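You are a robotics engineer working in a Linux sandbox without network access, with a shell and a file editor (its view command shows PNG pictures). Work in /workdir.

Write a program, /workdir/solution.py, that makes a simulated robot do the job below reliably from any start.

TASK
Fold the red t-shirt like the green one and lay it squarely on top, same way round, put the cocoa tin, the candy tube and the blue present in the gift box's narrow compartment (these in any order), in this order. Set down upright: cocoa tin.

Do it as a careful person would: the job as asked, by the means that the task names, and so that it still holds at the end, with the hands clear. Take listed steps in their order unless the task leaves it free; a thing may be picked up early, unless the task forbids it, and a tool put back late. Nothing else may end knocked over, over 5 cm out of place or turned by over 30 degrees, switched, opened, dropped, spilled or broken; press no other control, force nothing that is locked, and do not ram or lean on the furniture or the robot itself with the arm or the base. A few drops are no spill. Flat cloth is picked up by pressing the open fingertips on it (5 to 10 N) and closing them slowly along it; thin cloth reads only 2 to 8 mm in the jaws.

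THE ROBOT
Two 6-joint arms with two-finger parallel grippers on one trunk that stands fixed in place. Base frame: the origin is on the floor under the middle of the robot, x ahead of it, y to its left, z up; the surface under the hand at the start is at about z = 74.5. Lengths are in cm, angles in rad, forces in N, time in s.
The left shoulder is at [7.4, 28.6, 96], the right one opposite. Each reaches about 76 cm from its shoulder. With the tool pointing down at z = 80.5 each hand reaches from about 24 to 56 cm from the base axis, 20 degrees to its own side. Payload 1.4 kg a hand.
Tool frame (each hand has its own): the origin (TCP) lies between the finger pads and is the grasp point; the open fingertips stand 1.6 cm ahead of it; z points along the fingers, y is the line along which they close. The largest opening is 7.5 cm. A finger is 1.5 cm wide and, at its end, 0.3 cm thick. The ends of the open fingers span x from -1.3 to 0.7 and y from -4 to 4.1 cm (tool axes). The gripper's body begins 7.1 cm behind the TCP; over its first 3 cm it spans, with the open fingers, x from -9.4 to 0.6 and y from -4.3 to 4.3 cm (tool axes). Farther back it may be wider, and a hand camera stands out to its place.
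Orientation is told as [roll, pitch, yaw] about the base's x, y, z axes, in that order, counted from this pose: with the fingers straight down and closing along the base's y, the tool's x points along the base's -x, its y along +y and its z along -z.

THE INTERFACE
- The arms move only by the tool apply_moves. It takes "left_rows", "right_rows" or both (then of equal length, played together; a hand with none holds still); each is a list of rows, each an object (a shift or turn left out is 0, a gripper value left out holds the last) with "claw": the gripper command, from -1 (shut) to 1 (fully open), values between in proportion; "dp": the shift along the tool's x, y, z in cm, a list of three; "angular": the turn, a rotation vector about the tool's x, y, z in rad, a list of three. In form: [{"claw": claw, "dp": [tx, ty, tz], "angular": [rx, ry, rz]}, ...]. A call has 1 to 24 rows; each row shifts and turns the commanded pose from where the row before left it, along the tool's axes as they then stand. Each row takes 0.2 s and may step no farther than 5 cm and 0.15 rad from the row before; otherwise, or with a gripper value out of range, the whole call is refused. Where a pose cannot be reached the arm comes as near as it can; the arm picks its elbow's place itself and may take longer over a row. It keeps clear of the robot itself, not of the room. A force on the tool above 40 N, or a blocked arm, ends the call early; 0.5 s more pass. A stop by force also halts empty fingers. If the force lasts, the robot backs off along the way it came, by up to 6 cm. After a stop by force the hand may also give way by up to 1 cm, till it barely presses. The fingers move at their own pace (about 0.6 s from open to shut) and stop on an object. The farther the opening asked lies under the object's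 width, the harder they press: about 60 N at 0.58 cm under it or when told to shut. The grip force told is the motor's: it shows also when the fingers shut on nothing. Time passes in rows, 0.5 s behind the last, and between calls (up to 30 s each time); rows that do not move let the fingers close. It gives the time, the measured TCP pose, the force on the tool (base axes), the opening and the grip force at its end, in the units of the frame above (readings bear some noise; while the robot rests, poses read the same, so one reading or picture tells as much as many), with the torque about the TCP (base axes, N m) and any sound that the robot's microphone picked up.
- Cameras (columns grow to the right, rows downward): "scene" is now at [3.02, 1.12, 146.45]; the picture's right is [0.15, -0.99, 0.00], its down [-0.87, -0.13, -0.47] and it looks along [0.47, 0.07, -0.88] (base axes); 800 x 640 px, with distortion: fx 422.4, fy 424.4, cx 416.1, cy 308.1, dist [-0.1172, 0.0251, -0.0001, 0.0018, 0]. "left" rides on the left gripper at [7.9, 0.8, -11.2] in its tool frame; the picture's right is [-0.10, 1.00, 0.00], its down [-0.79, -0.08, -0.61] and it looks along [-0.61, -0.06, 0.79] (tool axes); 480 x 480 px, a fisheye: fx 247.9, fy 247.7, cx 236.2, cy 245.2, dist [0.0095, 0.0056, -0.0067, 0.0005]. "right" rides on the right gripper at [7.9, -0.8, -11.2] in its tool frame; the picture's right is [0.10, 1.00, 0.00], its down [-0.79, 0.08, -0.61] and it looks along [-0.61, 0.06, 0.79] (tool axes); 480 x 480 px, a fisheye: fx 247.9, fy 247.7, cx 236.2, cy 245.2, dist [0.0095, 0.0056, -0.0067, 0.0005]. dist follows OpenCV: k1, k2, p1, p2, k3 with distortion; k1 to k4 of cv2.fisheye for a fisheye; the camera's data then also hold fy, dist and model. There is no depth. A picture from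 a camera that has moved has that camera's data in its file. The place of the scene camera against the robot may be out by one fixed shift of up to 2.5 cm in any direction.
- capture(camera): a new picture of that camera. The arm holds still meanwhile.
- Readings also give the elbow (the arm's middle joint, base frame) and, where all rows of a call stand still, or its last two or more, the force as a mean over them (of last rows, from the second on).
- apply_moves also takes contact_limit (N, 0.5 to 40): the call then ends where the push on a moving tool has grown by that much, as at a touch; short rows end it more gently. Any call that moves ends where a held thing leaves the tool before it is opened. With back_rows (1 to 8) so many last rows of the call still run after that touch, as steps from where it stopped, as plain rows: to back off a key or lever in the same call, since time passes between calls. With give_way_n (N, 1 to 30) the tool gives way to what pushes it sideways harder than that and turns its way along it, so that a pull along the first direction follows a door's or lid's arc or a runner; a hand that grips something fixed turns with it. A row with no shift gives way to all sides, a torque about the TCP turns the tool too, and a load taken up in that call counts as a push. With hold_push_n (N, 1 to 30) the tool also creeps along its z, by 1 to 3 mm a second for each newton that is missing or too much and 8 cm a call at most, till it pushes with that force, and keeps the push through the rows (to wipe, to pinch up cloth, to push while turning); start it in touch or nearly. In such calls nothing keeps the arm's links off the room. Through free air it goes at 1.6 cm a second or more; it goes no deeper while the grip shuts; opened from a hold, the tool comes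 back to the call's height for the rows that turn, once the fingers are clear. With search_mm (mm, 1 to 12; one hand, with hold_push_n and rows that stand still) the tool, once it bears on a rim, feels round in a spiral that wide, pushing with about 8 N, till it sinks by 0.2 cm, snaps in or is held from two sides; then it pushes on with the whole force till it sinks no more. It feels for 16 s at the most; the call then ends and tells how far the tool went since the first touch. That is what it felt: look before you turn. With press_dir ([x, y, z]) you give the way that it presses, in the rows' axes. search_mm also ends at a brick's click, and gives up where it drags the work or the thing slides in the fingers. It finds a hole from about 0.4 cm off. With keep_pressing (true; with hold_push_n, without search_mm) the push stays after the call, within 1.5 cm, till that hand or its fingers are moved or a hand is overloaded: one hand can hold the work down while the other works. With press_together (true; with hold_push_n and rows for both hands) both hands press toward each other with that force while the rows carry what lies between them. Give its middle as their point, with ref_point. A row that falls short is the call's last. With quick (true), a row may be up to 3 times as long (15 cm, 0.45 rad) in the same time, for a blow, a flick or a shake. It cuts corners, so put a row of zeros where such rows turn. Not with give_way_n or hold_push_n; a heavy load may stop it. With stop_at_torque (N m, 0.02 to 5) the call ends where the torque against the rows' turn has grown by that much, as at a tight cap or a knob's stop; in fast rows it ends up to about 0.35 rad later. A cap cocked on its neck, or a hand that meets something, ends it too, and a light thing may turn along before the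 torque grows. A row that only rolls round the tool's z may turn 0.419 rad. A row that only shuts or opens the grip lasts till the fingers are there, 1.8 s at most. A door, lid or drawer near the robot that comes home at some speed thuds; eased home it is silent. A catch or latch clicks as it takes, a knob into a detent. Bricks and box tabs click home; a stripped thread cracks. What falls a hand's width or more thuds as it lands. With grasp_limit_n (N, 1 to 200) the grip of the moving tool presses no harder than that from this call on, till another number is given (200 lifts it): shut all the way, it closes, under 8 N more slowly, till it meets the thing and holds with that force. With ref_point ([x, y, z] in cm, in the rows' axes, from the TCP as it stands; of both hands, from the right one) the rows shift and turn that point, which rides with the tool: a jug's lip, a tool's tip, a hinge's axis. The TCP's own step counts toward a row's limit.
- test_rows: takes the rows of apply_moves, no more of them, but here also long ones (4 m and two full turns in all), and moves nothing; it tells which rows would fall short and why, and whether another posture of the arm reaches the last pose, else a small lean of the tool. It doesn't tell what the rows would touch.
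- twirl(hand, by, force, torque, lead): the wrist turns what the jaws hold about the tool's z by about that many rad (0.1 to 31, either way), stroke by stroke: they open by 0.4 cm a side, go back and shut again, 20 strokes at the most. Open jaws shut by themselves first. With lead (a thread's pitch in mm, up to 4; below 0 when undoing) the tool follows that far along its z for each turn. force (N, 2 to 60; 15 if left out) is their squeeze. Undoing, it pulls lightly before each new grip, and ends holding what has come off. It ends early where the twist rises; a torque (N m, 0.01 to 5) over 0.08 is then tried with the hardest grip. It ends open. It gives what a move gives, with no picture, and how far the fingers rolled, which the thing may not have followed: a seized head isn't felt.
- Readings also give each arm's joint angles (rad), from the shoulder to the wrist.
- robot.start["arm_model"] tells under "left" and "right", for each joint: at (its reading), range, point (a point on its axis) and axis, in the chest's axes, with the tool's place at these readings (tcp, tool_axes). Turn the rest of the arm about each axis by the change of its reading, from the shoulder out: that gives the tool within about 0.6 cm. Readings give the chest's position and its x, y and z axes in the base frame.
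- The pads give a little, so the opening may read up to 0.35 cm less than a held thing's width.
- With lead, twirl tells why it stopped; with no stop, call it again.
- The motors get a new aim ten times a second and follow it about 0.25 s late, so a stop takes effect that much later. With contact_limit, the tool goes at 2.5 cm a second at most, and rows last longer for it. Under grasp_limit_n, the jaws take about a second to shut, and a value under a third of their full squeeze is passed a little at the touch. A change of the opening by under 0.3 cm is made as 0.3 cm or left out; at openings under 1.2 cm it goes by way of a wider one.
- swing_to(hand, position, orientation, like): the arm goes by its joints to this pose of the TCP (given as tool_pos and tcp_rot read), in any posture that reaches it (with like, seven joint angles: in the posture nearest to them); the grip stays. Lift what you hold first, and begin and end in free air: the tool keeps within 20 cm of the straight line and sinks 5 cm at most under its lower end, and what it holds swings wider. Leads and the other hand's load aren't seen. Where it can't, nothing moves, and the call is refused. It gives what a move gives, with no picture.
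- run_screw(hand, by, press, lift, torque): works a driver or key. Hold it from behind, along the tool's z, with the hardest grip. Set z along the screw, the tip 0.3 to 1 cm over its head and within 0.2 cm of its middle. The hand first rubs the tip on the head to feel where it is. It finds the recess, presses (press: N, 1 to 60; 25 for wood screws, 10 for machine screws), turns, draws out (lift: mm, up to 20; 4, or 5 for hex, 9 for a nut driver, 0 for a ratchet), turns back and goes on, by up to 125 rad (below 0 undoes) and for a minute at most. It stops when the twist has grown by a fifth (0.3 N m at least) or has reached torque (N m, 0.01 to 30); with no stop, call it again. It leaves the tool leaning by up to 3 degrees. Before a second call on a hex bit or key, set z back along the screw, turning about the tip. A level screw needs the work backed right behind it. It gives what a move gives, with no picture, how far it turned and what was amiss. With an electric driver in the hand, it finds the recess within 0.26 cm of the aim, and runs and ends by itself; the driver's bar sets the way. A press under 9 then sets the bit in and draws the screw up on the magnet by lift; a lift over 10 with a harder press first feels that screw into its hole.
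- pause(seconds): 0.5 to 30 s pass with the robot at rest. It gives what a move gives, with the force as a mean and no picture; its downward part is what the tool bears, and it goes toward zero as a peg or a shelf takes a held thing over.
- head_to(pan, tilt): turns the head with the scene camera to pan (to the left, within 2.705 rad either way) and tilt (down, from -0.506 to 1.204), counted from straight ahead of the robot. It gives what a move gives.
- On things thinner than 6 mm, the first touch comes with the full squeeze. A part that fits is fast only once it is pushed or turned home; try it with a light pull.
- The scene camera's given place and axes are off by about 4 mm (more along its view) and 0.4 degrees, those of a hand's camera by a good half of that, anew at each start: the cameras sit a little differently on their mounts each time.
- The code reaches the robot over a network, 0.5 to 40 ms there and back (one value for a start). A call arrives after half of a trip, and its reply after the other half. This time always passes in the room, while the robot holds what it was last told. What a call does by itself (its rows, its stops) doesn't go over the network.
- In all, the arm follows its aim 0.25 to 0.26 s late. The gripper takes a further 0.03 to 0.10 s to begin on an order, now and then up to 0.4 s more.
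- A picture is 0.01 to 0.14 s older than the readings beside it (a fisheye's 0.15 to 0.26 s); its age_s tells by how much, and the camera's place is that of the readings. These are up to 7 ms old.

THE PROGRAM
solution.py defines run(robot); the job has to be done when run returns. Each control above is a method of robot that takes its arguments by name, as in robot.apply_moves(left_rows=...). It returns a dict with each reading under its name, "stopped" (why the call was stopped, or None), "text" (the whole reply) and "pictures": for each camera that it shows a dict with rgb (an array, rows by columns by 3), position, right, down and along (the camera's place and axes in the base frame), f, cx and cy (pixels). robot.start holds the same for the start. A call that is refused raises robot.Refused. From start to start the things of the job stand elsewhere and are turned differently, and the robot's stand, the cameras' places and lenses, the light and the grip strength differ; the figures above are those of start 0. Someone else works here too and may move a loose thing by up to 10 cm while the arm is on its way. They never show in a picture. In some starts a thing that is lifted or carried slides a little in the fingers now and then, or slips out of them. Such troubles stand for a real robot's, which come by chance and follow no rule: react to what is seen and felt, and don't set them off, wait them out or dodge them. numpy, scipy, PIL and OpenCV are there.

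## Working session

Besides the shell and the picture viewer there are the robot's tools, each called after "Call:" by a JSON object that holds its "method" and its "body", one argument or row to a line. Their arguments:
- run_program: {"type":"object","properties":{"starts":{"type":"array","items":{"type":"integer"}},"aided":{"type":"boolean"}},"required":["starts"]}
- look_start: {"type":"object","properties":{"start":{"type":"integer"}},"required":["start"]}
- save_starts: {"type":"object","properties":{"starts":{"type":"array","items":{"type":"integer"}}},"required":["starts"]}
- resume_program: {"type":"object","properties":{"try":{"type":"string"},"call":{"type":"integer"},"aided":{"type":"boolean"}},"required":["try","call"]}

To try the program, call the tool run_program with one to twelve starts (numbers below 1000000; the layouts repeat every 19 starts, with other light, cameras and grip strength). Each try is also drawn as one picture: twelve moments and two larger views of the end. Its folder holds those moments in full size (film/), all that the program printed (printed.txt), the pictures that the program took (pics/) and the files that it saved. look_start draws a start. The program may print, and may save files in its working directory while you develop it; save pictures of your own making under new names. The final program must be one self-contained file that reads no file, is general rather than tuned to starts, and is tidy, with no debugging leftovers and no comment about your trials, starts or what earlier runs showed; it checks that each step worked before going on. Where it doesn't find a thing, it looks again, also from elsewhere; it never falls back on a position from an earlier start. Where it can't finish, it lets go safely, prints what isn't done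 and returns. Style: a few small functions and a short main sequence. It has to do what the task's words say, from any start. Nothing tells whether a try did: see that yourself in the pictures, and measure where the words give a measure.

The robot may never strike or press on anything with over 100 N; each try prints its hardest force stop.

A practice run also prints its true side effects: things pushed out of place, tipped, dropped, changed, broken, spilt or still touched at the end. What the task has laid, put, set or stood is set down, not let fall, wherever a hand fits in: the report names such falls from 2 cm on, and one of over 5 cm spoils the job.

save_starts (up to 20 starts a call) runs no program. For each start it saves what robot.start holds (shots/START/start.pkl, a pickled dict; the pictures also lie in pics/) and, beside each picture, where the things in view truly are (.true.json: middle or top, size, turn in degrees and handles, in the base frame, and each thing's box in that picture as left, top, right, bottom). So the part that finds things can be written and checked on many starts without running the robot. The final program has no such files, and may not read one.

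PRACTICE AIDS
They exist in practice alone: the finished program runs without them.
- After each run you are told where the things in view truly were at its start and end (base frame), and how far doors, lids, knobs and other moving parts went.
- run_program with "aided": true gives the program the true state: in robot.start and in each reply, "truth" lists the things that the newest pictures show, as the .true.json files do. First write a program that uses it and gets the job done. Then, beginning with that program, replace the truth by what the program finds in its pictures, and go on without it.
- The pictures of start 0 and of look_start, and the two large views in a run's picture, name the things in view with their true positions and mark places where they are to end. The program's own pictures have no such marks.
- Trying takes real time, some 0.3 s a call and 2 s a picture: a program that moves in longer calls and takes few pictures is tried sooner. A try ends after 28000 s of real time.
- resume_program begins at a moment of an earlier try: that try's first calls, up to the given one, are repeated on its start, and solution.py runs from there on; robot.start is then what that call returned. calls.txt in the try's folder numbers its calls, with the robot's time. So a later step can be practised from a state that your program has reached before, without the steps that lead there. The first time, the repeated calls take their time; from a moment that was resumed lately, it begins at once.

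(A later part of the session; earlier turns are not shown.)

View /workdir/v/m.png

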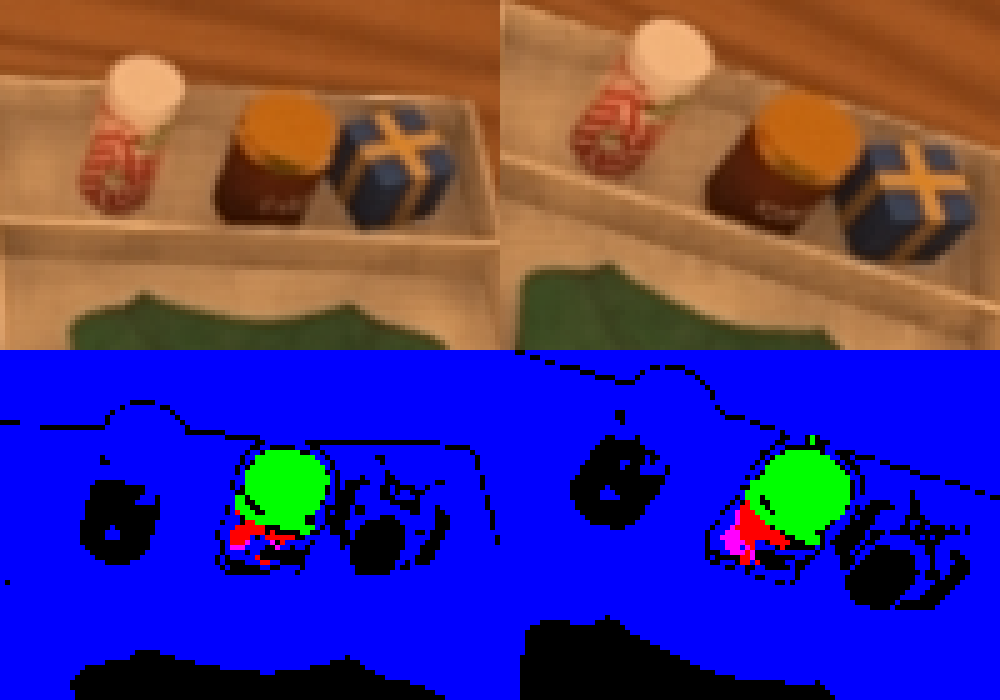

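```bash
cd /workdir && wc -l p*.py dev.py main*.py && cat p4_items.py
```

```text
   62 p0_head.py
  274 p1_arm.py
  304 p2_see.py
  257 p3_cloth.py
  382 p4_items.py
   10 pats.py
   59 dev.py
   35 main1.py
   11 main2.py
   15 main3.py
   29 main4.py
   34 main5.py
   27 main6.py
   23 main7.py
 1522 total


# ---------------------------------------------------------------- the gifts

COMPARTMENT, SLOTS = 13.25, (6.1, -.8, -7.6)
STACK_TOP = 81.
FINGER = np.array([[.7, .3, 0], [-1.3, .3, 0], [.6, .9, -3], [-4, .9, -3], [.6, 1.8, -7], [-8, 1.8, -7]])


class Gift:
    """A gift's size, its colours (body, top), whether it has to end upright, and how it was last seen."""

    def __init__(self, name, width, height, sides, colours, upright=False):
        self.name, self.width, self.height, self.colours, self.upright = name, width, height, colours, upright
        self.grip, self.opening = .77 * height, min(width + 2.6, 7.5)
        self.steady = .5 * np.arctan2(width, height)
        self.round = sides > 4
        self.radius = width / 2 / (1 if self.round else np.sqrt(.5))
        self.ring = self.radius * unit((np.arange(sides) + .5) * 2 * np.pi / sides).T
        self.middle, self.yaw, self.lying, self.dropped, self.failed = None, 0., False, False, []

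    @property
    def axis(self):
        return xyz(unit(self.yaw), 0) if self.lying else UP

    def rings(self, middle, yaw, lying):
        """The rims of its foot, of its lid's lower edge and of its top."""
        points = [xyz(p, z) for z in (-self.height / 2, self.height / 2 - .9, self.height / 2) for p in self.ring]
        return middle + Rotation.from_euler('yz', [lying * np.pi / 2, yaw]).apply(points)

    def block(self):
        """The gift as an obstacle: frame, half sizes, rounding and top."""
        if self.lying or not self.round:
            half = (self.height if self.lying else self.width) / 2, self.width / 2
            return Frame(self.middle, self.yaw), half, 0, self.middle[2] + self.width / 2
        return Frame(self.middle, 0), (0, 0), self.radius, self.middle[2] + self.height / 2


def make_gifts():
    return [Gift('cocoa tin', 4.6, 6., 16, ('brown', 'gold'), upright=True),
            Gift('candy tube', 3.6, 7.5, 16, ('stripes', 'white')),
            Gift('blue present', 4.2, 3.6, 4, ('blue', 'blue'))]


def votes_for(view, gift):
    """Where the picture speaks for (1) or against (-1) the gift's body and its top, and where to start looking."""
    cloth = grown(opened(view.red & ~view.brown & ~grown(view.white, 3), 9), 9)
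    body, top = (getattr(view, colour) & view.free & ~cloth for colour in gift.colours)
    seeds = opened(body | top & view.gold, 2)
    size = 7 if view.lens is cv2 else 17
    body = closed(opened(body, 2), size)
    against = view.free & (view.bare | view.pale & ~top) & ~closed(seeds, 2 * size)
    return [own * 1. - (against & ~own) for own in (body, top)], grown(seeds, size)


def likeness(view, votes, rings):
    """The votes within a gift's outline in the picture, the outline's area, and the contrast across it."""
    foot, neck, top = view.pixels(rings).reshape(3, -1, 2).astype(np.float32)
    outline = cv2.convexHull(np.vstack([foot, top]))[:, 0]
    (x0, y0), (x1, y1) = np.clip([outline.min(0), outline.max(0) + 2], 0, view.free.shape[::-1]).astype(int)
    if x1 <= x0 or y1 <= y0:
        return 0, 1, 0
    parts = [(1, np.vstack([foot, neck])), (2, np.vstack([neck, top]))]
    lid, axis = rings[-len(top):].mean(0), rings[-1] - rings[len(top) - 1]
    labels = np.zeros((y1 - y0, x1 - x0), np.uint8)
    for label, points in parts if (view.eye - lid) @ axis > 0 else parts[::-1]:
        cv2.fillConvexPoly(labels, cv2.convexHull((16 * (points - [x0, y0])).astype(np.int32)), label, shift=4)
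    sides = np.roll(outline, -1, 0) - outline
    lengths = np.linalg.norm(sides, axis=1) + 1e-6
    points = outline[:, None] + sides[:, None] * np.linspace(.05, .95, 10)[:, None]
    across = (sides[:, ::-1] * [1.3, -1.3] / lengths[:, None])[:, None]
    inner, outer = (cv2.remap(view.colour, (points + s * across).astype(np.float32), None, cv2.INTER_LINEAR) for s in (-1, 1))
    contrast = np.tanh(np.linalg.norm(inner - outer, axis=2) / .45).mean(1) @ lengths / lengths.sum()
    return sum(vote[y0:y1, x0:x1][labels == k + 1].sum() for k, vote in enumerate(votes)), cv2.contourArea(outline) + 1, contrast


def fit_outline(view, votes, rings_at, first, steps, doubts):
    """The values near the first for which rings_at(values) suit the picture best: score, share of votes, values."""
    x = first = np.array(first, float)
    area = likeness(view, votes, rings_at(x))[1]

    def score(x):
        votes_in, _, contrast = likeness(view, votes, rings_at(x))
        return votes_in / area + contrast * (scale < .4) - .02 * np.sum(((x - first) / doubts) ** 2)

    for scale in (1, .5, .3, .15, .07):
        best = score(x)
        for _ in range(6):
            before = best
            for step in scale * np.vstack([steps, np.negative(steps)]):
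                if (value := score(x + step)) > best:
                    x, best = x + step, value
            if best == before:
                break
    votes_in, final, contrast = likeness(view, votes, rings_at(x))
    return best * area + (final - area) * contrast, votes_in / final, x


def find_gift(view, gift, wall):
    """Looks for the gift in the picture and notes how it stands. Tells whether it is there."""
    votes, seeds = votes_for(view, gift)
    _, _, stats, centres = cv2.connectedComponentsWithStats(seeds.astype(np.uint8))
    fits = []
    for k in 1 + np.argsort(-stats[1:, 4])[:6]:
        spot = hit(view.eye, view.rays([centres[k]]), TABLE + 2.5)[0]
        area = (gift.width * view.K[0, 0] / np.linalg.norm(xyz(spot, TABLE + 2.5) - view.eye)) ** 2
        if not (15 < spot[0] < 77 and wall - 1 < spot[1] < 30 and .3 < stats[k, 4] / area < 7):
            continue
        poses = [(False, 0)] + [(True, yaw) for yaw in rad([0, 90, 180, 270])] if gift.round else [(False, 0), (False, .8)]
        for lying, yaw in poses:
            z = TABLE + (gift.width if lying else gift.height) / 2
            sight = xyz(spot, z) - view.eye
            steps = [[1, 0, 0, 0], [0, 1, 0, 0], [*1.5 * sight / np.linalg.norm(sight), 0], [0, 0, 0, .4]]
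            score, share, x = fit_outline(view, votes, lambda x: gift.rings(x[:3], x[3], lying), [*spot, z, yaw],
                                          steps[:3 if gift.round and not lying else 4], [9, 9, .2, 9])
            rings = gift.rings(x[:3], x[3], lying)
            own, wide = (likeness(view, [votes[0] > 0] * 2, x[:3] + scale * (rings - x[:3]))[0] for scale in (1.15, 2))
            fits.append((score / area - .1 * lying - 3 * (wide - own) / (own + 1), share, x[:3], x[3], lying))
    fits.sort(key=lambda fit: -fit[0])
    say('find', gift.name, *['%.2f %.2f %s %d %d;' % (a, q, b.round(1), np.degrees(c), d) for a, q, b, c, d in fits[:2]])
    if not fits or fits[0][0] < 1.4 or fits[0][1] < .2:
        return False
    gift.middle, gift.yaw, gift.lying = fits[0][2:]
    return True


def refind_gift(view, gift):
    """Corrects the gift's place by a hand camera's picture. Tells whether it is still about there."""
    axes = Rotation.align_vectors([gift.middle - view.eye], [UP])[0].as_matrix()
    _, share, x = fit_outline(view, votes_for(view, gift)[0], lambda x: gift.rings(gift.middle + axes @ x[:3], gift.yaw + x[3], gift.lying),
                              np.zeros(4), np.diag([1, 1, .8, .2])[:3 if gift.round and not gift.lying else 4], [2, 2, .8, .3])
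    say('refind', gift.name, round(share, 2), (axes @ x[:3]).round(1), np.degrees(x[3]).round())
    if share < .3 or np.linalg.norm(x[:3]) > 3:
        return False
    gift.middle, gift.yaw = gift.middle + axes @ x[:3], gift.yaw + x[3]
    return True


def in_hand(view, arm, gift, held):
    """The rims, in the tool's axes, of a gift that has to end upright and may have slid between the pads."""
    if not gift.upright:
        return held

    def slid(x):
        return (held - [0, 0, -1.2]) @ turned([0, x[2], 0]).T + [x[0], x[3], x[1] - 1.2]

    _, share, x = fit_outline(view, votes_for(view, gift)[0], lambda x: arm.at + slid(x) @ arm.axes.T, np.zeros(4),
                              np.vstack([np.diag([.8, .8, .15, .3]), [-.6, .8, 0, 0], [-.4, 0, .15, 0]]), [1.2, 1.2, .2, .25])
    say('in hand', round(share, 2), x.round(2))
    return slid(x) if share > .3 else held


def box_blocks(box):
    """The box's walls and the shirts in it as obstacles."""
    walls = [(17.8, 0, .3, 12.5), (8.8, 0, .3, 12.5), (-17.8, 0, .3, 12.5), (0, 12.3, 18, .3), (0, -12.3, 18, .3)]
    return ([(Frame(box(u, v), box.yaw), half, 0, RIM) for u, v, *half in walls]
            + [(Frame(box(-4.9, 0), box.yaw), (11.5, 10), 0, STACK_TOP)])


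def distance(points, radii, blocks):
    """The least distance of balls from the blocks."""
    return min((beyond(np.c_[beyond(np.abs(frame.local(points)) - half) - rounding, points[:, 2] - top]) - radii).min()
               for frame, half, rounding, top in blocks)


def clearance(rig, p, angles, gap, blocks):
    """How clear of everything (cm) the right hand is in this pose."""
    R = tool(angles)
    fingers = np.vstack([FINGER + [0, gap / 2, 0], (FINGER + [0, gap / 2, 0]) * [1, -1, 1]])
    balls, room = shape('right', p, R)
    points = np.vstack([p + fingers @ R.T, balls[BODY]])
    clear = distance(points, np.r_[np.full(len(fingers), -.5), RADII[BODY]], blocks)
    platform = beyond(np.c_[points[:len(fingers), 0] - 17, points[:len(fingers), 2] - 87]).min()
    return min(clear, 2 * platform, 1 + 2 * max(room[0], 0), 2 - 2 * rig.lacks({rig.R: (p, R)}, TABLE - .5).max())


def grasp_point(gift, middle, angles, axis=UP):
    """Where the fingertips are when they hold the gift."""
    return middle + (gift.grip - gift.height / 2) * axis + tool(angles) @ [.5, 0, 1.1]


def leeway(rig, p, angles, gap, blocks):
    """The least clearance on the way to that pose along the fingers."""
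    return min(clearance(rig, p - back * tool(angles)[:, 2], angles, gap, blocks) for back in (0, 4, 8))


def takes(rig, gift, blocks):
    """The ways to take the gift: merit, the hand's angles, and the hand's tilt once the gift is upright."""
    outward = heading(gift.middle[:2] - BASE['right'])
    period = np.pi if gift.lying else np.pi / 2
    yaws = rad(np.arange(-100, 101, 10)) if gift.round and not gift.lying else (gift.yaw - outward) % period - np.arange(-1, 3) * period
    return [(leeway(rig, grasp_point(gift, gift.middle, angles, gift.axis), angles, gift.opening, blocks) - .3 * abs(yaw)
             - sum(np.linalg.norm(angles - tried) < .3 for tried in gift.failed),
             angles, tilt + gift.lying * np.pi / 2 * np.cos(angles[0] - gift.yaw))
            for yaw in yaws if abs(yaw) < 2 for tilt in rad(np.arange(-55 * gift.lying, 51, 5)) for angles in [np.array([outward + yaw, tilt, 0])]]


def puts(rig, gift, blocks, spot, yaws, tilts):
    """The ways to stand the gift on the spot: merit, the hand's angles, and the spot."""
    middle = spot + gift.height / 2 * UP
    return [(leeway(rig, grasp_point(gift, middle, angles), angles, gift.width + 1.6, blocks), angles, spot)
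            for yaw in yaws for tilt in tilts for angles in [np.array([yaw, tilt, 0])]]


def pairing(gift, starts, ends):
    """The best take and put that leave the gift about upright: merit, angles, angles and spot."""
    return max(((min(a, b) + .1 * max(a, b) - .5 * abs(put[1]) - .7 * abs(put[1] - tilt) / gift.steady, take, put, spot)
                for a, take, tilt in starts for b, put, spot in ends if abs(put[1] - tilt) <= gift.steady),
               key=lambda plan: plan[0], default=(-99, None, None, None))


def free_slot(gift, blocks, box):
    """The gift's spot in the compartment. The tall gifts fill it from the far side, so that none passes over another."""
    spots = [box(COMPARTMENT, v, BOX_FLOOR) for v in (SLOTS if gift.round else SLOTS[::-1])]
    return max(spots, key=lambda spot: min(distance(spot[None], gift.width / 2, blocks), 1))


def plan_gift(rig, gift, blocks, box):
    """The best move of the gift into its slot or else to a place from where it can be taken there."""
    starts = takes(rig, gift, blocks)
    ends = [(merit - abs(put[0] - box.yaw), put, spot) for merit, put, spot in
            puts(rig, gift, blocks, free_slot(gift, blocks, box), box.yaw + rad([-10, 0, 10, 20, 30]), rad(np.arange(0, 51, 5)))]
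    plan = pairing(gift, starts, ends)
    best, put, _ = max(ends, key=lambda end: end[0])
    if plan[0] > min(best, 1.5) - 1.2:
        return plan
    tilt = max(starts, key=lambda start: start[0] - .5 * abs(start[2] - put[1]))[2]
    ends = []
    for spot in (np.array([x, y, TABLE]) for x in range(32, 57, 4) for y in np.arange(rig.wall + 6, 15, 3)):
        if distance(spot[None], gift.radius + 2.5, blocks) > 0 and abs(box.local(spot)[1]) > 12:
            yaws = heading(spot[:2] - BASE['right']) + rad([-30, 0, 30] if tilt >= 0 else [-90, -60, 60, 90])
            again = max(puts(rig, gift, blocks, spot, yaws if tilt >= 0 else yaws[:1] + np.pi / 2, [put[1]]), key=lambda end: end[0])
            ends += [(min(merit, again[0]) - .01 * np.linalg.norm(spot - gift.middle), angles, spot) for merit, angles, _ in
                     puts(rig, gift, blocks, spot, [again[1][0]] if tilt >= 0 else yaws, [tilt])]
    detour = pairing(gift, starts, ends)
    return (detour[0] - 1,) + detour[1:] if detour[0] > plan[0] + .7 else plan


def carry_height(held, stops, blocks):
    """By how much the stops (point, angles) must rise for the hand and the points it holds to pass over everything."""
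    poses = [(p + (q - p) * t, tool(a + (b - a) * t)) for (p, a), (q, b) in zip(stops, stops[1:]) for t in np.linspace(0, 1, 9)]
    points = np.vstack([np.vstack([p + held @ R.T, shape('right', p, R)[0]]) for p, R in poses])
    radii = np.tile(np.r_[np.zeros(len(held)), RADII], len(poses))
    sag = np.tile(np.r_[np.full(len(held), 2.5), np.full(len(RADII), 1.)], len(poses))
    return next((rise for rise in range(5, 14) if distance(points + (rise - sag)[:, None] * UP, radii, blocks) > 1.6), 14)


def take_gift(rig, eyes, gift, take):
    """Grips the gift where the hand's camera shows it. Gives its rims in the tool's axes."""
    R = rig.R

    def before(back):
        return grasp_point(gift, gift.middle, take, gift.axis) - back * tool(take)[:, 2]

    high = max(before(8)[2], 90)
    rig.travel({R: (xyz(R.p, max(R.p[2], high)), R.angles)}, {R: (xyz(before(8), high), take)}, {R: (before(8), take)}, gap=gift.opening)
    for back in (4, 0):
        if not refind_gift(eyes.hand(R), gift):
            raise Trouble(f'the {gift.name} is no longer where it was')
        if gift.lying or not gift.round:
            take[0] += (gift.yaw - take[0] + np.pi / 4) % (np.pi / 2) - np.pi / 4
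        rig.steer(R, before(back), take)
    rig.jaws([R], 0., grasp_limit_n=20)
    log(rig, 'grip', [R]); say('   want', before(0).round(1))
    if abs(R.width - gift.width) > .7:
        raise Trouble('missed the ' + gift.name)
    return (gift.rings(gift.middle, gift.yaw, gift.lying) - R.at) @ R.axes


def resting(gift, held, axes, spot):
    """Where the fingertips are when the gift that they hold in these axes rests on the spot."""
    rims = held @ axes.T
    return spot - xyz(rims[:2 * len(gift.ring)].mean(0), rims[:, 2].min())


def leaning(gift, held, axes, yaw):
    """By how much (rad) the top of the gift that is held in these axes leans toward the yaw."""
    return np.arcsin(np.clip((axes @ (held[-1] - held[len(gift.ring) - 1]))[:2] @ unit(yaw) / gift.height, -1, 1))


def lower(rig, p, angles):
    """Lowers the hand until what it holds rests, as it should with the fingertips at p. Tells whether it got there."""
    R = rig.R
    rig.steer(R, p + 3.6 * UP, angles)
    rig.steer(R, p + 1.2 * UP, angles, 5)
    if R.at[2] < p[2] + 2.1:
        rig.shift({R: (p[2] - 1 - R.at[2]) * UP}, step=.6)
    log(rig, 'set', [R]); say('   want', p.round(1))
    return R.at[2] < p[2] + 1.7


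def set_down(rig, eyes, gift, held, spot, angles, box):
    """Stands the gift on the spot, by what the hand's camera shows of it and of the box."""
    R = rig.R
    hover = R.p, R.angles
    for tries_left in (2, 1, 0):
        view = eyes.hand(R)
        rims = in_hand(view, R, gift, held)
        fix = in_compartment(box, spot) and fix_hand(R, view, view.rims(), lambda points: off_rims(box.local(points)), RIM, 1.)
        shift, turn = fix or (np.zeros(3), np.eye(3))
        lean = leaning(gift, rims, turn @ tool(angles), angles[0])
        righted = angles + [0, np.clip(lean - np.clip(lean, -.5 * gift.steady, .5 * gift.steady), -.3, .15), 0]
        if lower(rig, resting(gift, rims, turn @ tool(righted), spot) - shift, righted):
            if gift.upright:
                lean = leaning(gift, in_hand(eyes.hand(R), R, gift, rims), turn @ R.axes, angles[0])
            say('   lean', np.degrees(lean).round(), np.degrees(righted - angles).round())
            if not gift.upright or abs(lean) < 1.25 * gift.steady or not tries_left:
                return
        say('RETRY set')
        rig.travel({R: (xyz(R.p, hover[0][2]), R.angles)}, {R: hover}, step=2)
    raise Trouble(f'the {gift.name} does not go down')


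def move_gift(rig, eyes, gift, plan, blocks, box):
    """Carries the gift to the plan's spot, or back to where it was if it cannot be set down there."""
    R = rig.R
    _, take, put, spot = plan
    say('plan', gift.name, round(plan[0], 1), np.degrees(take[:2]).round(), np.degrees(put[:2]).round(), box.local(spot).round(1))
    held = take_gift(rig, eyes, gift, take)
    stops = [(R.at, angles_of(R.axes)), (resting(gift, held, tool(put), spot), put)]
    if in_compartment(box, spot):
        beside = xyz(box.v * (np.clip(box.local(R.p)[1], -16, 16) - box.local(spot)[1]), 0)
        stops.insert(1, (stops[1][0] + beside, (take + 2 * put) / 3))
    rise = carry_height(held, stops, blocks)
    say('   rise', rise)
    way = [{R: (p + rise * UP, angles)} for p, angles in stops]
    try:
        rig.travel(*way, step=2.2, weights=(1, 3, 3))
        set_down(rig, eyes, gift, held, spot, put, box)
        gift.dropped = False
    except Trouble as trouble:
        log(rig, 'TROUBLE', [R]); say(trouble)
        if R.width < gift.width - 1 or 'left the tool' in str(trouble):
            gift.dropped = True
        else:
            rig.travel({R: (xyz(R.p, way[-1][R][0][2]), R.angles)}, *way[-2::-1], step=2.2)
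            lower(rig, *stops[0])
        raise
    finally:
        rig.move({R: [(None, None, gift.width + 1.8)]}, rows=3)
        rig.shift({R: -5 * R.R[:, 2] + 2 * UP}, step=2)
    gift.middle = spot + gift.height / 2 * UP


def in_compartment(box, point):
    return np.all(np.abs(box.local(point) - [COMPARTMENT, 0]) < [4.2, 12])


def find_gifts(rig, eyes, gifts):
    """The gifts that are to be seen; the right hand's camera helps to look for those that the head's misses."""
    def views():
        yield from eyes.scenes()
        for x, y in (34, -30), (44, -32), (46, -14):
            rig.travel({rig.R: ((x, y, 98), [0, 0, 0])})
            yield eyes.hand(rig.R).hide_hand(rig.R)

    seen = []
    for view in views():
        seen += [gift for gift in gifts if gift not in seen and find_gift(view, gift, rig.wall)]
        if len(seen) == len(gifts):
            break
    return seen


def pack_all(rig, eyes, box):
    """Moves gifts until a look shows them all set down in the compartment. Gives the names of those that are not."""
    gifts = make_gifts()
    rig.spare[0] = .12
    for moves_left in range(12, -1, -1):
        seen = find_gifts(rig, eyes, gifts)
        loose = [gift for gift in seen if not in_compartment(box, gift.middle) or gift.dropped or gift.upright and gift.lying]
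        blocks = {gift: box_blocks(box) + [other.block() for other in seen if other is not gift] for gift in loose}
        plans = {gift: plan_gift(rig, gift, blocks[gift], box) for gift in loose}
        gift = max(loose, key=lambda gift: plans[gift][0], default=None)
        if not gift or plans[gift][0] < -3.5 or not moves_left:
            return [gift.name for gift in gifts if gift in loose or gift not in seen]
        try:
            move_gift(rig, eyes, gift, plans[gift], blocks[gift], box)
        except Trouble as trouble:
            log(rig, 'RETRY', [rig.R]); say(trouble); snap(rig, 'right')
            gift.failed.append(plans[gift][1])
            rig.jaws([rig.R], gift.opening)
```

```bash
cd /workdir && cat p0_head.py p1_arm.py dev.py main1.py main2.py build.sh
```

```text
"""Folds the red t-shirt onto the green one and packs three gifts into the box's narrow compartment.

Lengths are in cm and angles in rad. A hand's pose is the point between its fingertips and its
angles (yaw, tilt, roll). A thing's frame has u along it, away from the robot, and v to its left.
"""
import re
from contextlib import suppress

import cv2
import numpy as np
from scipy.optimize import least_squares
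from scipy.spatial.transform import Rotation

rad = np.radians
UP = np.array([0., 0., 1.])
TABLE, CLOTH, BOX_FLOOR, PILE_EDGE, PILE_TOP, RIM = 74.5, 74.8, 74.9, 76.1, 77., 77.5


class Trouble(Exception):
    """A step did not work."""


def unit(angle):
    return np.array([np.cos(angle), np.sin(angle)])


def heading(v):
    return np.arctan2(v[1], v[0])


def xyz(xy, z):
    return np.array([xy[0], xy[1], z], float)


def turned(vector):
    return Rotation.from_rotvec(vector).as_matrix()


def between(R, S):
    return Rotation.from_matrix(R.T @ S).as_rotvec()


class Frame:
    """A place and heading on the table."""

    def __init__(self, origin, yaw):
        self.o, self.yaw = np.array(origin[:2], float), yaw
        self.u, self.v = unit(yaw), unit(yaw + np.pi / 2)

    def __call__(self, u, v, z=None):
        p = self.o + u * self.u + v * self.v
        return p if z is None else xyz(p, z)

    def local(self, points):
        return (np.asarray(points)[..., :2] - self.o) @ np.c_[self.u, self.v]

    def world(self, points):
        return self.o + points @ np.array([self.u, self.v])

    def shifted(self, by):
        return Frame(self.o + by, self.yaw)


# ---------------------------------------------------------------- the arms

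BASE = {'left': np.array([6., 30.]), 'right': np.array([6., -30.])}
DOWN = np.diag([-1., 1., -1.])
TIP, HAND_GAP = 1.6, 3.
STIFFNESS = 100 * np.array([80., 80, 80, 10, 10, 10])
PARK = {'left': ((22, 50, 98), rad([50, 0, 0])), 'right': ((29, -31, 111), rad([0, 32, 0]))}
# An arm as balls: link (0 hand, 1 wrist, 2 forearm, 3 upper arm), place in that link, radius.
BALLS = np.array([
    [0, 0, 0, 0, .6], [0, 0, 0, -2.5, .8], [0, 0, 0, -5, .8], [0, -3.6, 0, -3.8, 1.2],
    [0, -1.5, 5.6, -9, .4], [0, -1.5, -5.6, -9, .4], [0, -9, 4.8, -9, .5], [0, -9, -4.8, -9, .5], [0, -9.6, 0, -9.6, .8], [0, -4.6, 0, -12.5, 2.6],
    [0, 9.7, 0, -12.5, 1.4], [0, 7, 0, -12, 1], [0, 4.5, 0, -12, 1], [0, 1.5, 0, -12, 1], [0, -4.6, 0, -16.2, 3.6],
    [1, -7.1, 0, 0, 3.5], [1, -3.5, 0, 0, 3.5], [1, 2.8, 0, 3, 1.5], [1, -.8, 0, -3.5, 4.3], [1, 0, 0, -6.6, 4.7],
    [2, -.5, 0, -4, 4.3], [2, -1.5, 0, -10, 3.4], [2, -1.2, 0, -13.5, 3.3], [2, -1, 0, -17, 3.2], [2, -1.5, 0, -22.5, 6],
    [3, 1, 0, -7, 4.5], [3, .5, 0, -16, 4.5]])
PLATE_MIDDLE, PLATE_HALF = np.array([-5.1, 0, -9 - TIP]), np.array([4.6, 5.4, 1])
RADII, BODY = BALLS[:, 4], slice(4, None)


def tool(angles):
    """The tool's axes: turned by yaw, the fingers tilted that way and rolled to its left."""
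    return Rotation.from_euler('ZXY', [angles[0], angles[2], -angles[1]]).as_matrix() @ DOWN


def angles_of(R):
    yaw, roll, pitch = Rotation.from_matrix(R @ DOWN).as_euler('ZXY')
    return np.array([yaw, -pitch, roll])


def posture(side, p, R):
    """The joints' places and axes in this pose, and how far (rad) the elbow and the others stay from their ends."""
    wrist = p - 4.4 * R[:, 0] - (16.6 + TIP) * R[:, 2]
    out = xyz(unit(heading(wrist[:2] - BASE[side])), 0)
    across = np.array([-out[1], out[0], 0])
    lean = np.arctan2(R[:, 2] @ out, R[2, 2]) % (2 * np.pi)
    shoulder = xyz(BASE[side], 96) + 2 * out
    fourth = wrist - 7.4 * (np.sin(lean) * out + np.cos(lean) * UP)
    r, z = (fourth - shoulder) @ out, fourth[2] - 96
    c = (r * r + z * z - 26.4 ** 2 - 25.2 ** 2) / (2 * 26.4 * 25.2)
    bend = np.arccos(np.clip(c, -1, 1))
    upper = np.arctan2(r, z) - np.arctan2(25.2 * np.sin(bend), 26.4 + 25.2 * np.cos(bend))
    elbow = shoulder + 26.4 * (np.sin(upper) * out + np.cos(upper) * UP)
    fifth = np.cos(lean) * out - np.sin(lean) * UP
    twist = np.arctan2(fifth @ R[:, 1], fifth @ R[:, 0])
    room = np.array([bend - .25 - 5 * max(c - 1, 0), min(2.81 - bend, 1.536 - abs(lean - upper - bend - .24), 2.059 - abs(twist))])
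    return (np.array([shoulder - 2 * out, shoulder, elbow, fourth, wrist, wrist]),
            np.array([UP, across, across, across, fifth, R[:, 2]]), room)


def shape(side, p, R):
    """The middles of the arm's balls in this pose, and the joints' room."""
    places, axes, room = posture(side, p, R)
    origins, frames = [p - TIP * R[:, 2]], [R]
    for k in (4, 3, 2):
        z = places[k] - places[k - 1]
        z /= np.linalg.norm(z)
        origins.append(places[k])
        frames.append(np.c_[np.cross(axes[1], z), axes[1], z])
    link = BALLS[:, 0].astype(int)
    return np.array(origins)[link] + np.einsum('kij,kj->ki', np.array(frames)[link], BALLS[:, 1:4]), room


def beyond(offsets):
    """The signed distance from the corner in which all of a row's offsets are below zero."""
    return np.linalg.norm(np.maximum(offsets, 0), axis=1) + np.minimum(offsets.max(1), 0)


def pushing(side, p, R, force):
    """The pose to command so that the soft arm, held at p and R, pushes with that force."""
    places, axes, _ = posture(side, p, R)
    levers = np.cross(axes, p - places)
    give = levers @ force / STIFFNESS
    return p + give @ levers, turned(give @ axes) @ R


class Arm:
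    """One arm: p, R, angles and gap are what it was told; at, axes, width and force are what it reads."""

    def __init__(self, side, reply):
        self.side = side
        self.read(reply)
        self.stay()
        self.gap, self.unsure = self.width, False

    def stay(self):
        self.p, self.R, self.angles = self.at, self.axes, angles_of(self.axes)

    def read(self, reply):
        self.axes = Rotation.from_euler('xyz', reply[self.side + '_tcp_rot']).as_matrix() @ DOWN
        self.at = np.array(reply[self.side + '_tool_pos']) + TIP * self.axes[:, 2]
        self.width, self.force = reply[self.side + '_width'], np.array(reply[self.side + '_force'])
        self.joints = list(reply[self.side + '_joint angles'])

    def row(self, p, R, gap):
        shift = self.R.T @ (p - TIP * R[:, 2] - self.p + TIP * self.R[:, 2])
        turn = between(self.R, R)
        self.p, self.R, self.gap = p, R, gap
        return {'dp': shift.tolist(), 'angular': turn.tolist(), 'claw': float(np.clip(gap / 3.75 - 1, -1, 1))}

    def drop(self, gap):
        """How far the lowest corner of the fingertips lies below the point between them."""
        return max(1.3 * self.R[2, 0], -.7 * self.R[2, 0]) + (gap / 2 + .3) * abs(self.R[2, 1])


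class Rig:
    """Both arms, moved within their reach and clear of each other, the table and the wall."""

    def __init__(self, robot):
        self.robot = robot
        self.L, self.R = self.arms = Arm('left', robot.start), Arm('right', robot.start)
        self.wall, self.spare, self.jolts = -42., np.array([.3, .12]), 1

    def read(self, reply):
        for arm in self.arms:
            arm.read(reply)
        return reply

    def lacks(self, poses, floor):
        """What (cm) the poses {arm: (point, axes)} lack of a safe distance from every limit."""
        every = [poses.get(arm, (arm.p, arm.R)) for arm in self.arms]
        shapes = [shape(arm.side, *pose) for arm, pose in zip(self.arms, every)]
        lack = []
        for arm, (balls, room), (other, _), (p, R) in zip(self.arms, shapes, shapes[::-1], every):
            x, y, z = balls.T
            platform = beyond(np.c_[x - 16, z - 86]) - RADII
            foot = beyond(np.c_[np.linalg.norm(balls[:, :2] - BASE[arm.side], axis=1), z - 99]) - RADII
            plate = beyond(np.abs((other - p) @ R - PLATE_MIDDLE) - PLATE_HALF) - RADII
            lack.append(HAND_GAP - plate.min())
            if arm in poses:
                lack += [20 * (self.spare - room).max(), 1.4 - platform.min(), max(8 - foot[:20].min(), 8.5 - (np.hypot(x, y) - RADII).min()),
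                         floor + 2 - (z - RADII)[BODY].min(), self.wall - (y - RADII - np.clip(4 - x / 3, 0, 3))[BODY].min()]
        gaps = np.linalg.norm(shapes[0][0][:, None] - shapes[1][0], axis=-1) - RADII - RADII[:, None]
        return np.maximum(np.r_[lack, HAND_GAP - gaps.min(1)], 0)

    def orient(self, wishes, floor=TABLE, weights=(1, 1, 1), lean=0., inertia=0.):
        """The poses nearest to the wishes {arm: (point, angles)} that the arms can take together."""
        wish = np.concatenate([angles for _, angles in wishes.values()])
        weights = np.tile(weights, len(wishes))

        def poses(change):
            angles = (wish + lean + change).reshape(-1, 3)
            return {arm: (np.array(p, float), a) for (arm, (p, _)), a in zip(wishes.items(), angles)}

        def cost(change):
            lack = self.lacks({arm: (p, tool(angles)) for arm, (p, angles) in poses(change).items()}, floor)
            return np.r_[weights * (lean + change), 2 * lack, inertia * change]

        return poses(least_squares(cost, np.zeros(len(wish)), x_scale=.15, ftol=1e-3, xtol=1e-3).x)

    def rows(self, ways, step, least):
        """The poses of the rows that lead straight through {arm: [(point, axes, gap), ...]}; what is None stays."""
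        plan = {arm: [(arm.p, arm.R, arm.gap)] for arm in ways}
        for goals in zip(*ways.values()):
            legs = {}
            for arm, goal in zip(ways, goals):
                p, R, gap = plan[arm][-1]
                q, S, wide = (old if new is None else new for old, new in zip((p, R, gap), goal))
                legs[arm] = p, q - p, R, between(R, S), gap, wide - gap
            sizes = np.array([[np.linalg.norm(leg[1]), np.linalg.norm(leg[3])] for leg in legs.values()])
            n = int(np.ceil(max(least, (sizes / [step, .13]).max(), (sizes @ [1, TIP]).max() / 4.9)))
            for arm, (p, shift, R, turn, gap, widen) in legs.items():
                plan[arm] += [(p + shift * t, R @ turned(turn * t), gap + widen * t) for t in np.arange(1, n + 1) / n]
        return {arm: poses[1:] for arm, poses in plan.items()}

    def play(self, plan, **options):
        """Plays rows {arm: poses} in one call. Gives how many were played and whether the last fell short."""
        before = {arm: (arm.p, arm.R, arm.gap) for arm in plan}
        call = {arm.side + '_rows': [arm.row(*pose) for pose in poses] for arm, poses in plan.items()}
        try:
            reply = self.read(self.robot.apply_moves(**call, **options))
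        except self.robot.Refused as refusal:
            for arm in plan:
                arm.p, arm.R, arm.gap = before[arm]
            raise Trouble(str(refusal))
        if reply['stopped']:
            say('LAPSE', reply['stopped'])
            for arm in plan:
                arm.stay()
                arm.unsure = True
            row = re.search(r'row (\d+).*the force', reply['stopped'])
            if not row or not self.jolts:
                raise Trouble(reply['stopped'])
            self.jolts -= 1
            return max(int(row[1]) - 2, 0), True
        short = {key.split()[0]: [float(n) for n in re.findall(r'\d+\.?\d*', text)] for key, text in reply.items() if 'out of reach' in key}
        if not short:
            return 24, False
        say('LAPSE', [(key[:5], text) for key, text in reply.items() if 'out of reach' in key])
        played = int(min(numbers[0] for numbers in short.values()))
        for arm, poses in plan.items():
            (p, R, _), (q, S, arm.gap) = ([before[arm]] + poses)[played - 1:played + 1]
            cm, turn = short.get(arm.side, (0, 0))[-2:]
            arm.p = q + (p - q) * min(1, cm / (np.linalg.norm(p - q) + 1e-6))
            arm.R = S @ turned(between(S, R) * min(1, turn / (np.linalg.norm(between(S, R)) + 1e-6)))
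            arm.angles, arm.unsure = angles_of(arm.R), arm.unsure or arm.side in short
        return played, True

    def move(self, ways, step=3., rows=1, **options):
        """Plays such rows, and goes on past a few that the arm cannot quite reach."""
        plan, lapses = self.rows(ways, step, rows), 0
        while any(plan.values()):
            played, short = self.play({arm: poses[:24] for arm, poses in plan.items()}, **options)
            plan = self.rows({arm: poses[played:] for arm, poses in plan.items()}, step, 1)
            lapses += short
            if lapses > 6:
                raise Trouble('a pose is out of reach')

    def travel(self, *stops, step=4.4, floor=TABLE, weights=(1, 1, 1), gap=None):
        """Moves through stops {arm: (point, angles)}, leaning the hands on the way as they need."""
        poses = {arm: (arm.p, arm.angles) for arm in stops[0]}
        ways = {arm: [] for arm in poses}
        for stop in stops:
            start, goal, lean = poses, self.orient(stop, floor, weights), 0.
            n = int(np.ceil(max(max(np.linalg.norm(goal[arm][0] - start[arm][0]) / step,
                                    np.linalg.norm(goal[arm][1] - start[arm][1]) / .125, 1) for arm in ways)))
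            for t in np.arange(1, n + 1) / n:
                wishes = {arm: tuple(a + (b - a) * t for a, b in zip(start[arm], goal[arm])) for arm in ways}
                poses = self.orient(wishes, floor, weights, lean, 1.5 * (t < 1))
                lean = np.concatenate([poses[arm][1] - wishes[arm][1] for arm in ways])
                for arm, (p, angles) in poses.items():
                    ways[arm].append((p, tool(angles), gap))
        self.move(ways, step=step * 1.01)
        for arm, (_, angles) in poses.items():
            arm.angles = angles

    def shift(self, shifts, step=1.5, floor=TABLE - 5, gap=None):
        """Shifts the commands by {arm: vector}, leaning the hands no more than they must."""
        self.travel({arm: (arm.p + by, arm.angles) for arm, by in shifts.items()}, step=step, floor=floor, weights=(3, 3, 3), gap=gap)

    def settle(self, goals, tries=2):
        """Shifts the commands until the readings are at the goals {arm: point}."""
        for _ in range(tries):
            off = {arm: .8 * np.clip(goal - arm.at, -2, 2) for arm, goal in goals.items()}
            if max(np.linalg.norm(o) for o in off.values()) < .25:
                break
            self.shift(off, step=.8)

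    def steer(self, arm, p, angles, tries=2):
        """Moves the command by what the reading lacks of this whole pose, so that each joint makes up for its own lag."""
        p, angles = self.orient({arm: (p, angles)}, TABLE - 2, (3, 3, 3))[arm]
        for _ in range(tries):
            self.travel({arm: (arm.p + p - arm.at, angles_of(tool(angles) @ arm.axes.T @ arm.R))}, step=1.2, floor=TABLE - 5, weights=(3, 3, 3))
            say('   steer', (arm.at - p).round(1), np.degrees(angles_of(arm.axes) - angles).round(), (arm.p - arm.at).round(1))
            if np.linalg.norm(p - arm.at) < .4 or arm.p[2] < arm.at[2] - 3:
                break

    def jaws(self, arms, gap, **options):
        self.move({arm: [(None, None, gap)] for arm in arms}, rows=2, **options)

    def park(self, *arms):
        """Lifts the hands and takes them out of the scene camera's view."""
        arms = [arm for arm in arms or self.arms if np.linalg.norm(arm.p - PARK[arm.side][0]) > 3]
        if arms:
            self.travel({arm: (xyz(arm.p, max(arm.p[2], 88)), arm.angles) for arm in arms}, {arm: PARK[arm.side] for arm in arms})
        for arm in arms:
            if arm.unsure:
                self.reset(arm)

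    def reset(self, arm):
        """Gives the arm its pose outright, since rows that fall short leave the commanded pose in doubt."""
        with suppress(self.robot.Refused):
            self.read(self.robot.swing_to(hand=arm.side, position=(arm.p - TIP * arm.R[:, 2]).tolist(), like=arm.joints,
                                          orientation=Rotation.from_matrix(arm.R @ DOWN).as_euler('xyz').tolist()))
            log(self, 'reset')
            arm.unsure = False

    def let_go(self):
        """Lowers whatever the hands hold, opens them and parks them."""
        holding = [arm for arm in self.arms if arm.gap < 1]
        if holding:
            self.travel({arm: (xyz(arm.p, min(arm.p[2], 83)), arm.angles) for arm in holding}, step=2, floor=RIM)
            self.jaws(holding, 4.)
        self.park()

def say(*a):
    with open('log.txt', 'a') as f:
        print(*a, file=f)

_read = Rig.read
def _r(self, reply):
    self.last = reply
    return _read(self, reply)
Rig.read = _r

def log(rig, name, arms=None):
    say('%-7s t=%.0f' % (name, rig.last['t']), ' | '.join('%s %s d%s a%s F%s w %.2f' % (
        a.side[0], a.at.round(1), (a.p - a.at).round(1), np.degrees(angles_of(a.axes)).round(), a.force.round(0), a.width) for a in arms or rig.arms))

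def truth(r, name):
    return next((t for t in r.get('truth', []) if t['name'].startswith(name)), None)

def shirt_frame(r):
    c = np.array(truth(r, 'red')['own_corners'])[:, :2]
    return Frame((c[0] + c[1]) / 2, heading(c[1] - c[0]) - np.pi / 2)

def true_frame(r, name):
    b = truth(r, name)
    return Frame(b['centre'], rad(b['yaw'] + 90))

def fr(F):
    return '(%.1f %.1f %.0f°)' % (*F.o, np.degrees(F.yaw))

def snap(rig, *cams):
    rig.robot.pause(seconds=.5)
    for c in cams:
        r = rig.robot.capture(camera=c)
    return r

def tell(rig, F, name=''):
    t = truth(rig.last, 'red') or truth(rig.robot.pause(seconds=.5), 'red')
    if F is None:
        global G0
        F = G0 = true_frame(rig.last, 'folded green') if truth(rig.last, 'folded green') else G0 or true_frame(rig.robot.start, 'folded green')
        name += ' g' + fr(F)
    if t:
        say('TRUE', name, 'corners', F.local(np.array(t['corners'])).round(1).tolist(), 'own', F.local(np.array(t['own_corners'])).round(1).tolist(), 'neck', F.local(np.array(t['neck'])).round(1), 'top', t['top_z'])

G0 = None


import pickle
def dump(rig, name, facts, *cams):
    rig.read(rig.robot.pause(seconds=.5))
    pics = {c: rig.robot.capture(camera=c)['pictures'][c] for c in cams}
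    rig.read(rig.robot.pause(seconds=.5))
    t = truth(rig.last, 'red')
    G = true_frame(rig.robot.start, 'folded green')
    with open('dump.pkl', 'ab') as f:
        pickle.dump(dict(name=name, facts=facts, pics=pics, truth=rig.last.get('truth'), G=(G.o, G.yaw), arms=[(a.at, a.axes, a.p, a.width, a.force) for a in rig.arms]), f)
    log(rig, name); tell(rig, G, name)
    c = G.local(np.array(t['corners']))
    return c[np.argsort((np.arctan2(c[:, 1], c[:, 0]) - np.pi / 2) % (2 * np.pi))]


# ---------------------------------------------------------------- the job

def retried(step, rig, eyes, *facts):
    """Runs a step of the folding; after trouble it lets go and begins that step anew, with a fresh look."""
    for _ in range(2):
        try:
            return step(rig, eyes, *facts)
        except Trouble as trouble:
            log(rig, 'RETRY'); say(trouble)
            rig.let_go()
    return step(rig, eyes, *facts)


def run(robot):
    rig = Rig(robot)
    eyes = Eyes(rig)
    G = true_frame(robot.start, 'folded green'); say('true', fr(shirt_frame(robot.start)), fr(true_frame(robot.start, 'flat gift')), fr(G))
    undone = ['the red t-shirt', 'the gifts']
    try:
        eyes.look(lambda view: survey(eyes, view))
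        upper = retried(half_fold, rig, eyes)
        upper = retried(side_fold, rig, eyes, upper)
        pile = retried(lay, rig, eyes, upper)
        pat(rig, pile)
        off, box = eyes.look(lambda view: (check_shirt(view, pile), find_box(view, pile.shifted(4.9 * pile.u))))
        rig.read(robot.pause(seconds=.5)); tell(rig, None, 'END')
        undone = [f'the red t-shirt (an edge is {off:.1f} cm off)'] * int(off > 2.5) + ['the gifts']
        undone[-1:] = pack_all(rig, eyes, box)
    except (Trouble, robot.Refused) as trouble:
        log(rig, 'TROUBLE'); say(trouble)
        print('Stopped:', trouble)
        rig.let_go()
    print('Not done: ' + ', '.join(undone) if undone else 'Done.')


def run(robot):
    rig = Rig(robot)
    eyes = Eyes(rig)
    say('true', *[(t['name'], t['centre'], t['yaw']) for t in robot.start.get('truth', []) if t['name'][:3] in ('coc', 'can', 'blu')]); say('TRUE END')
    try:
        box = eyes.look(lambda view: survey(eyes, view))
        print(pack_all(rig, eyes, box))
    except Trouble as e:
        log(rig, 'TROUBLE'); say(e); snap(rig, 'scene', 'right')
#!/bin/sh
cd /workdir; cat p0_head.py p1_arm.py p2_see.py p3_cloth.py p4_items.py dev.py ${1:-main1.py} > solution.py
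```

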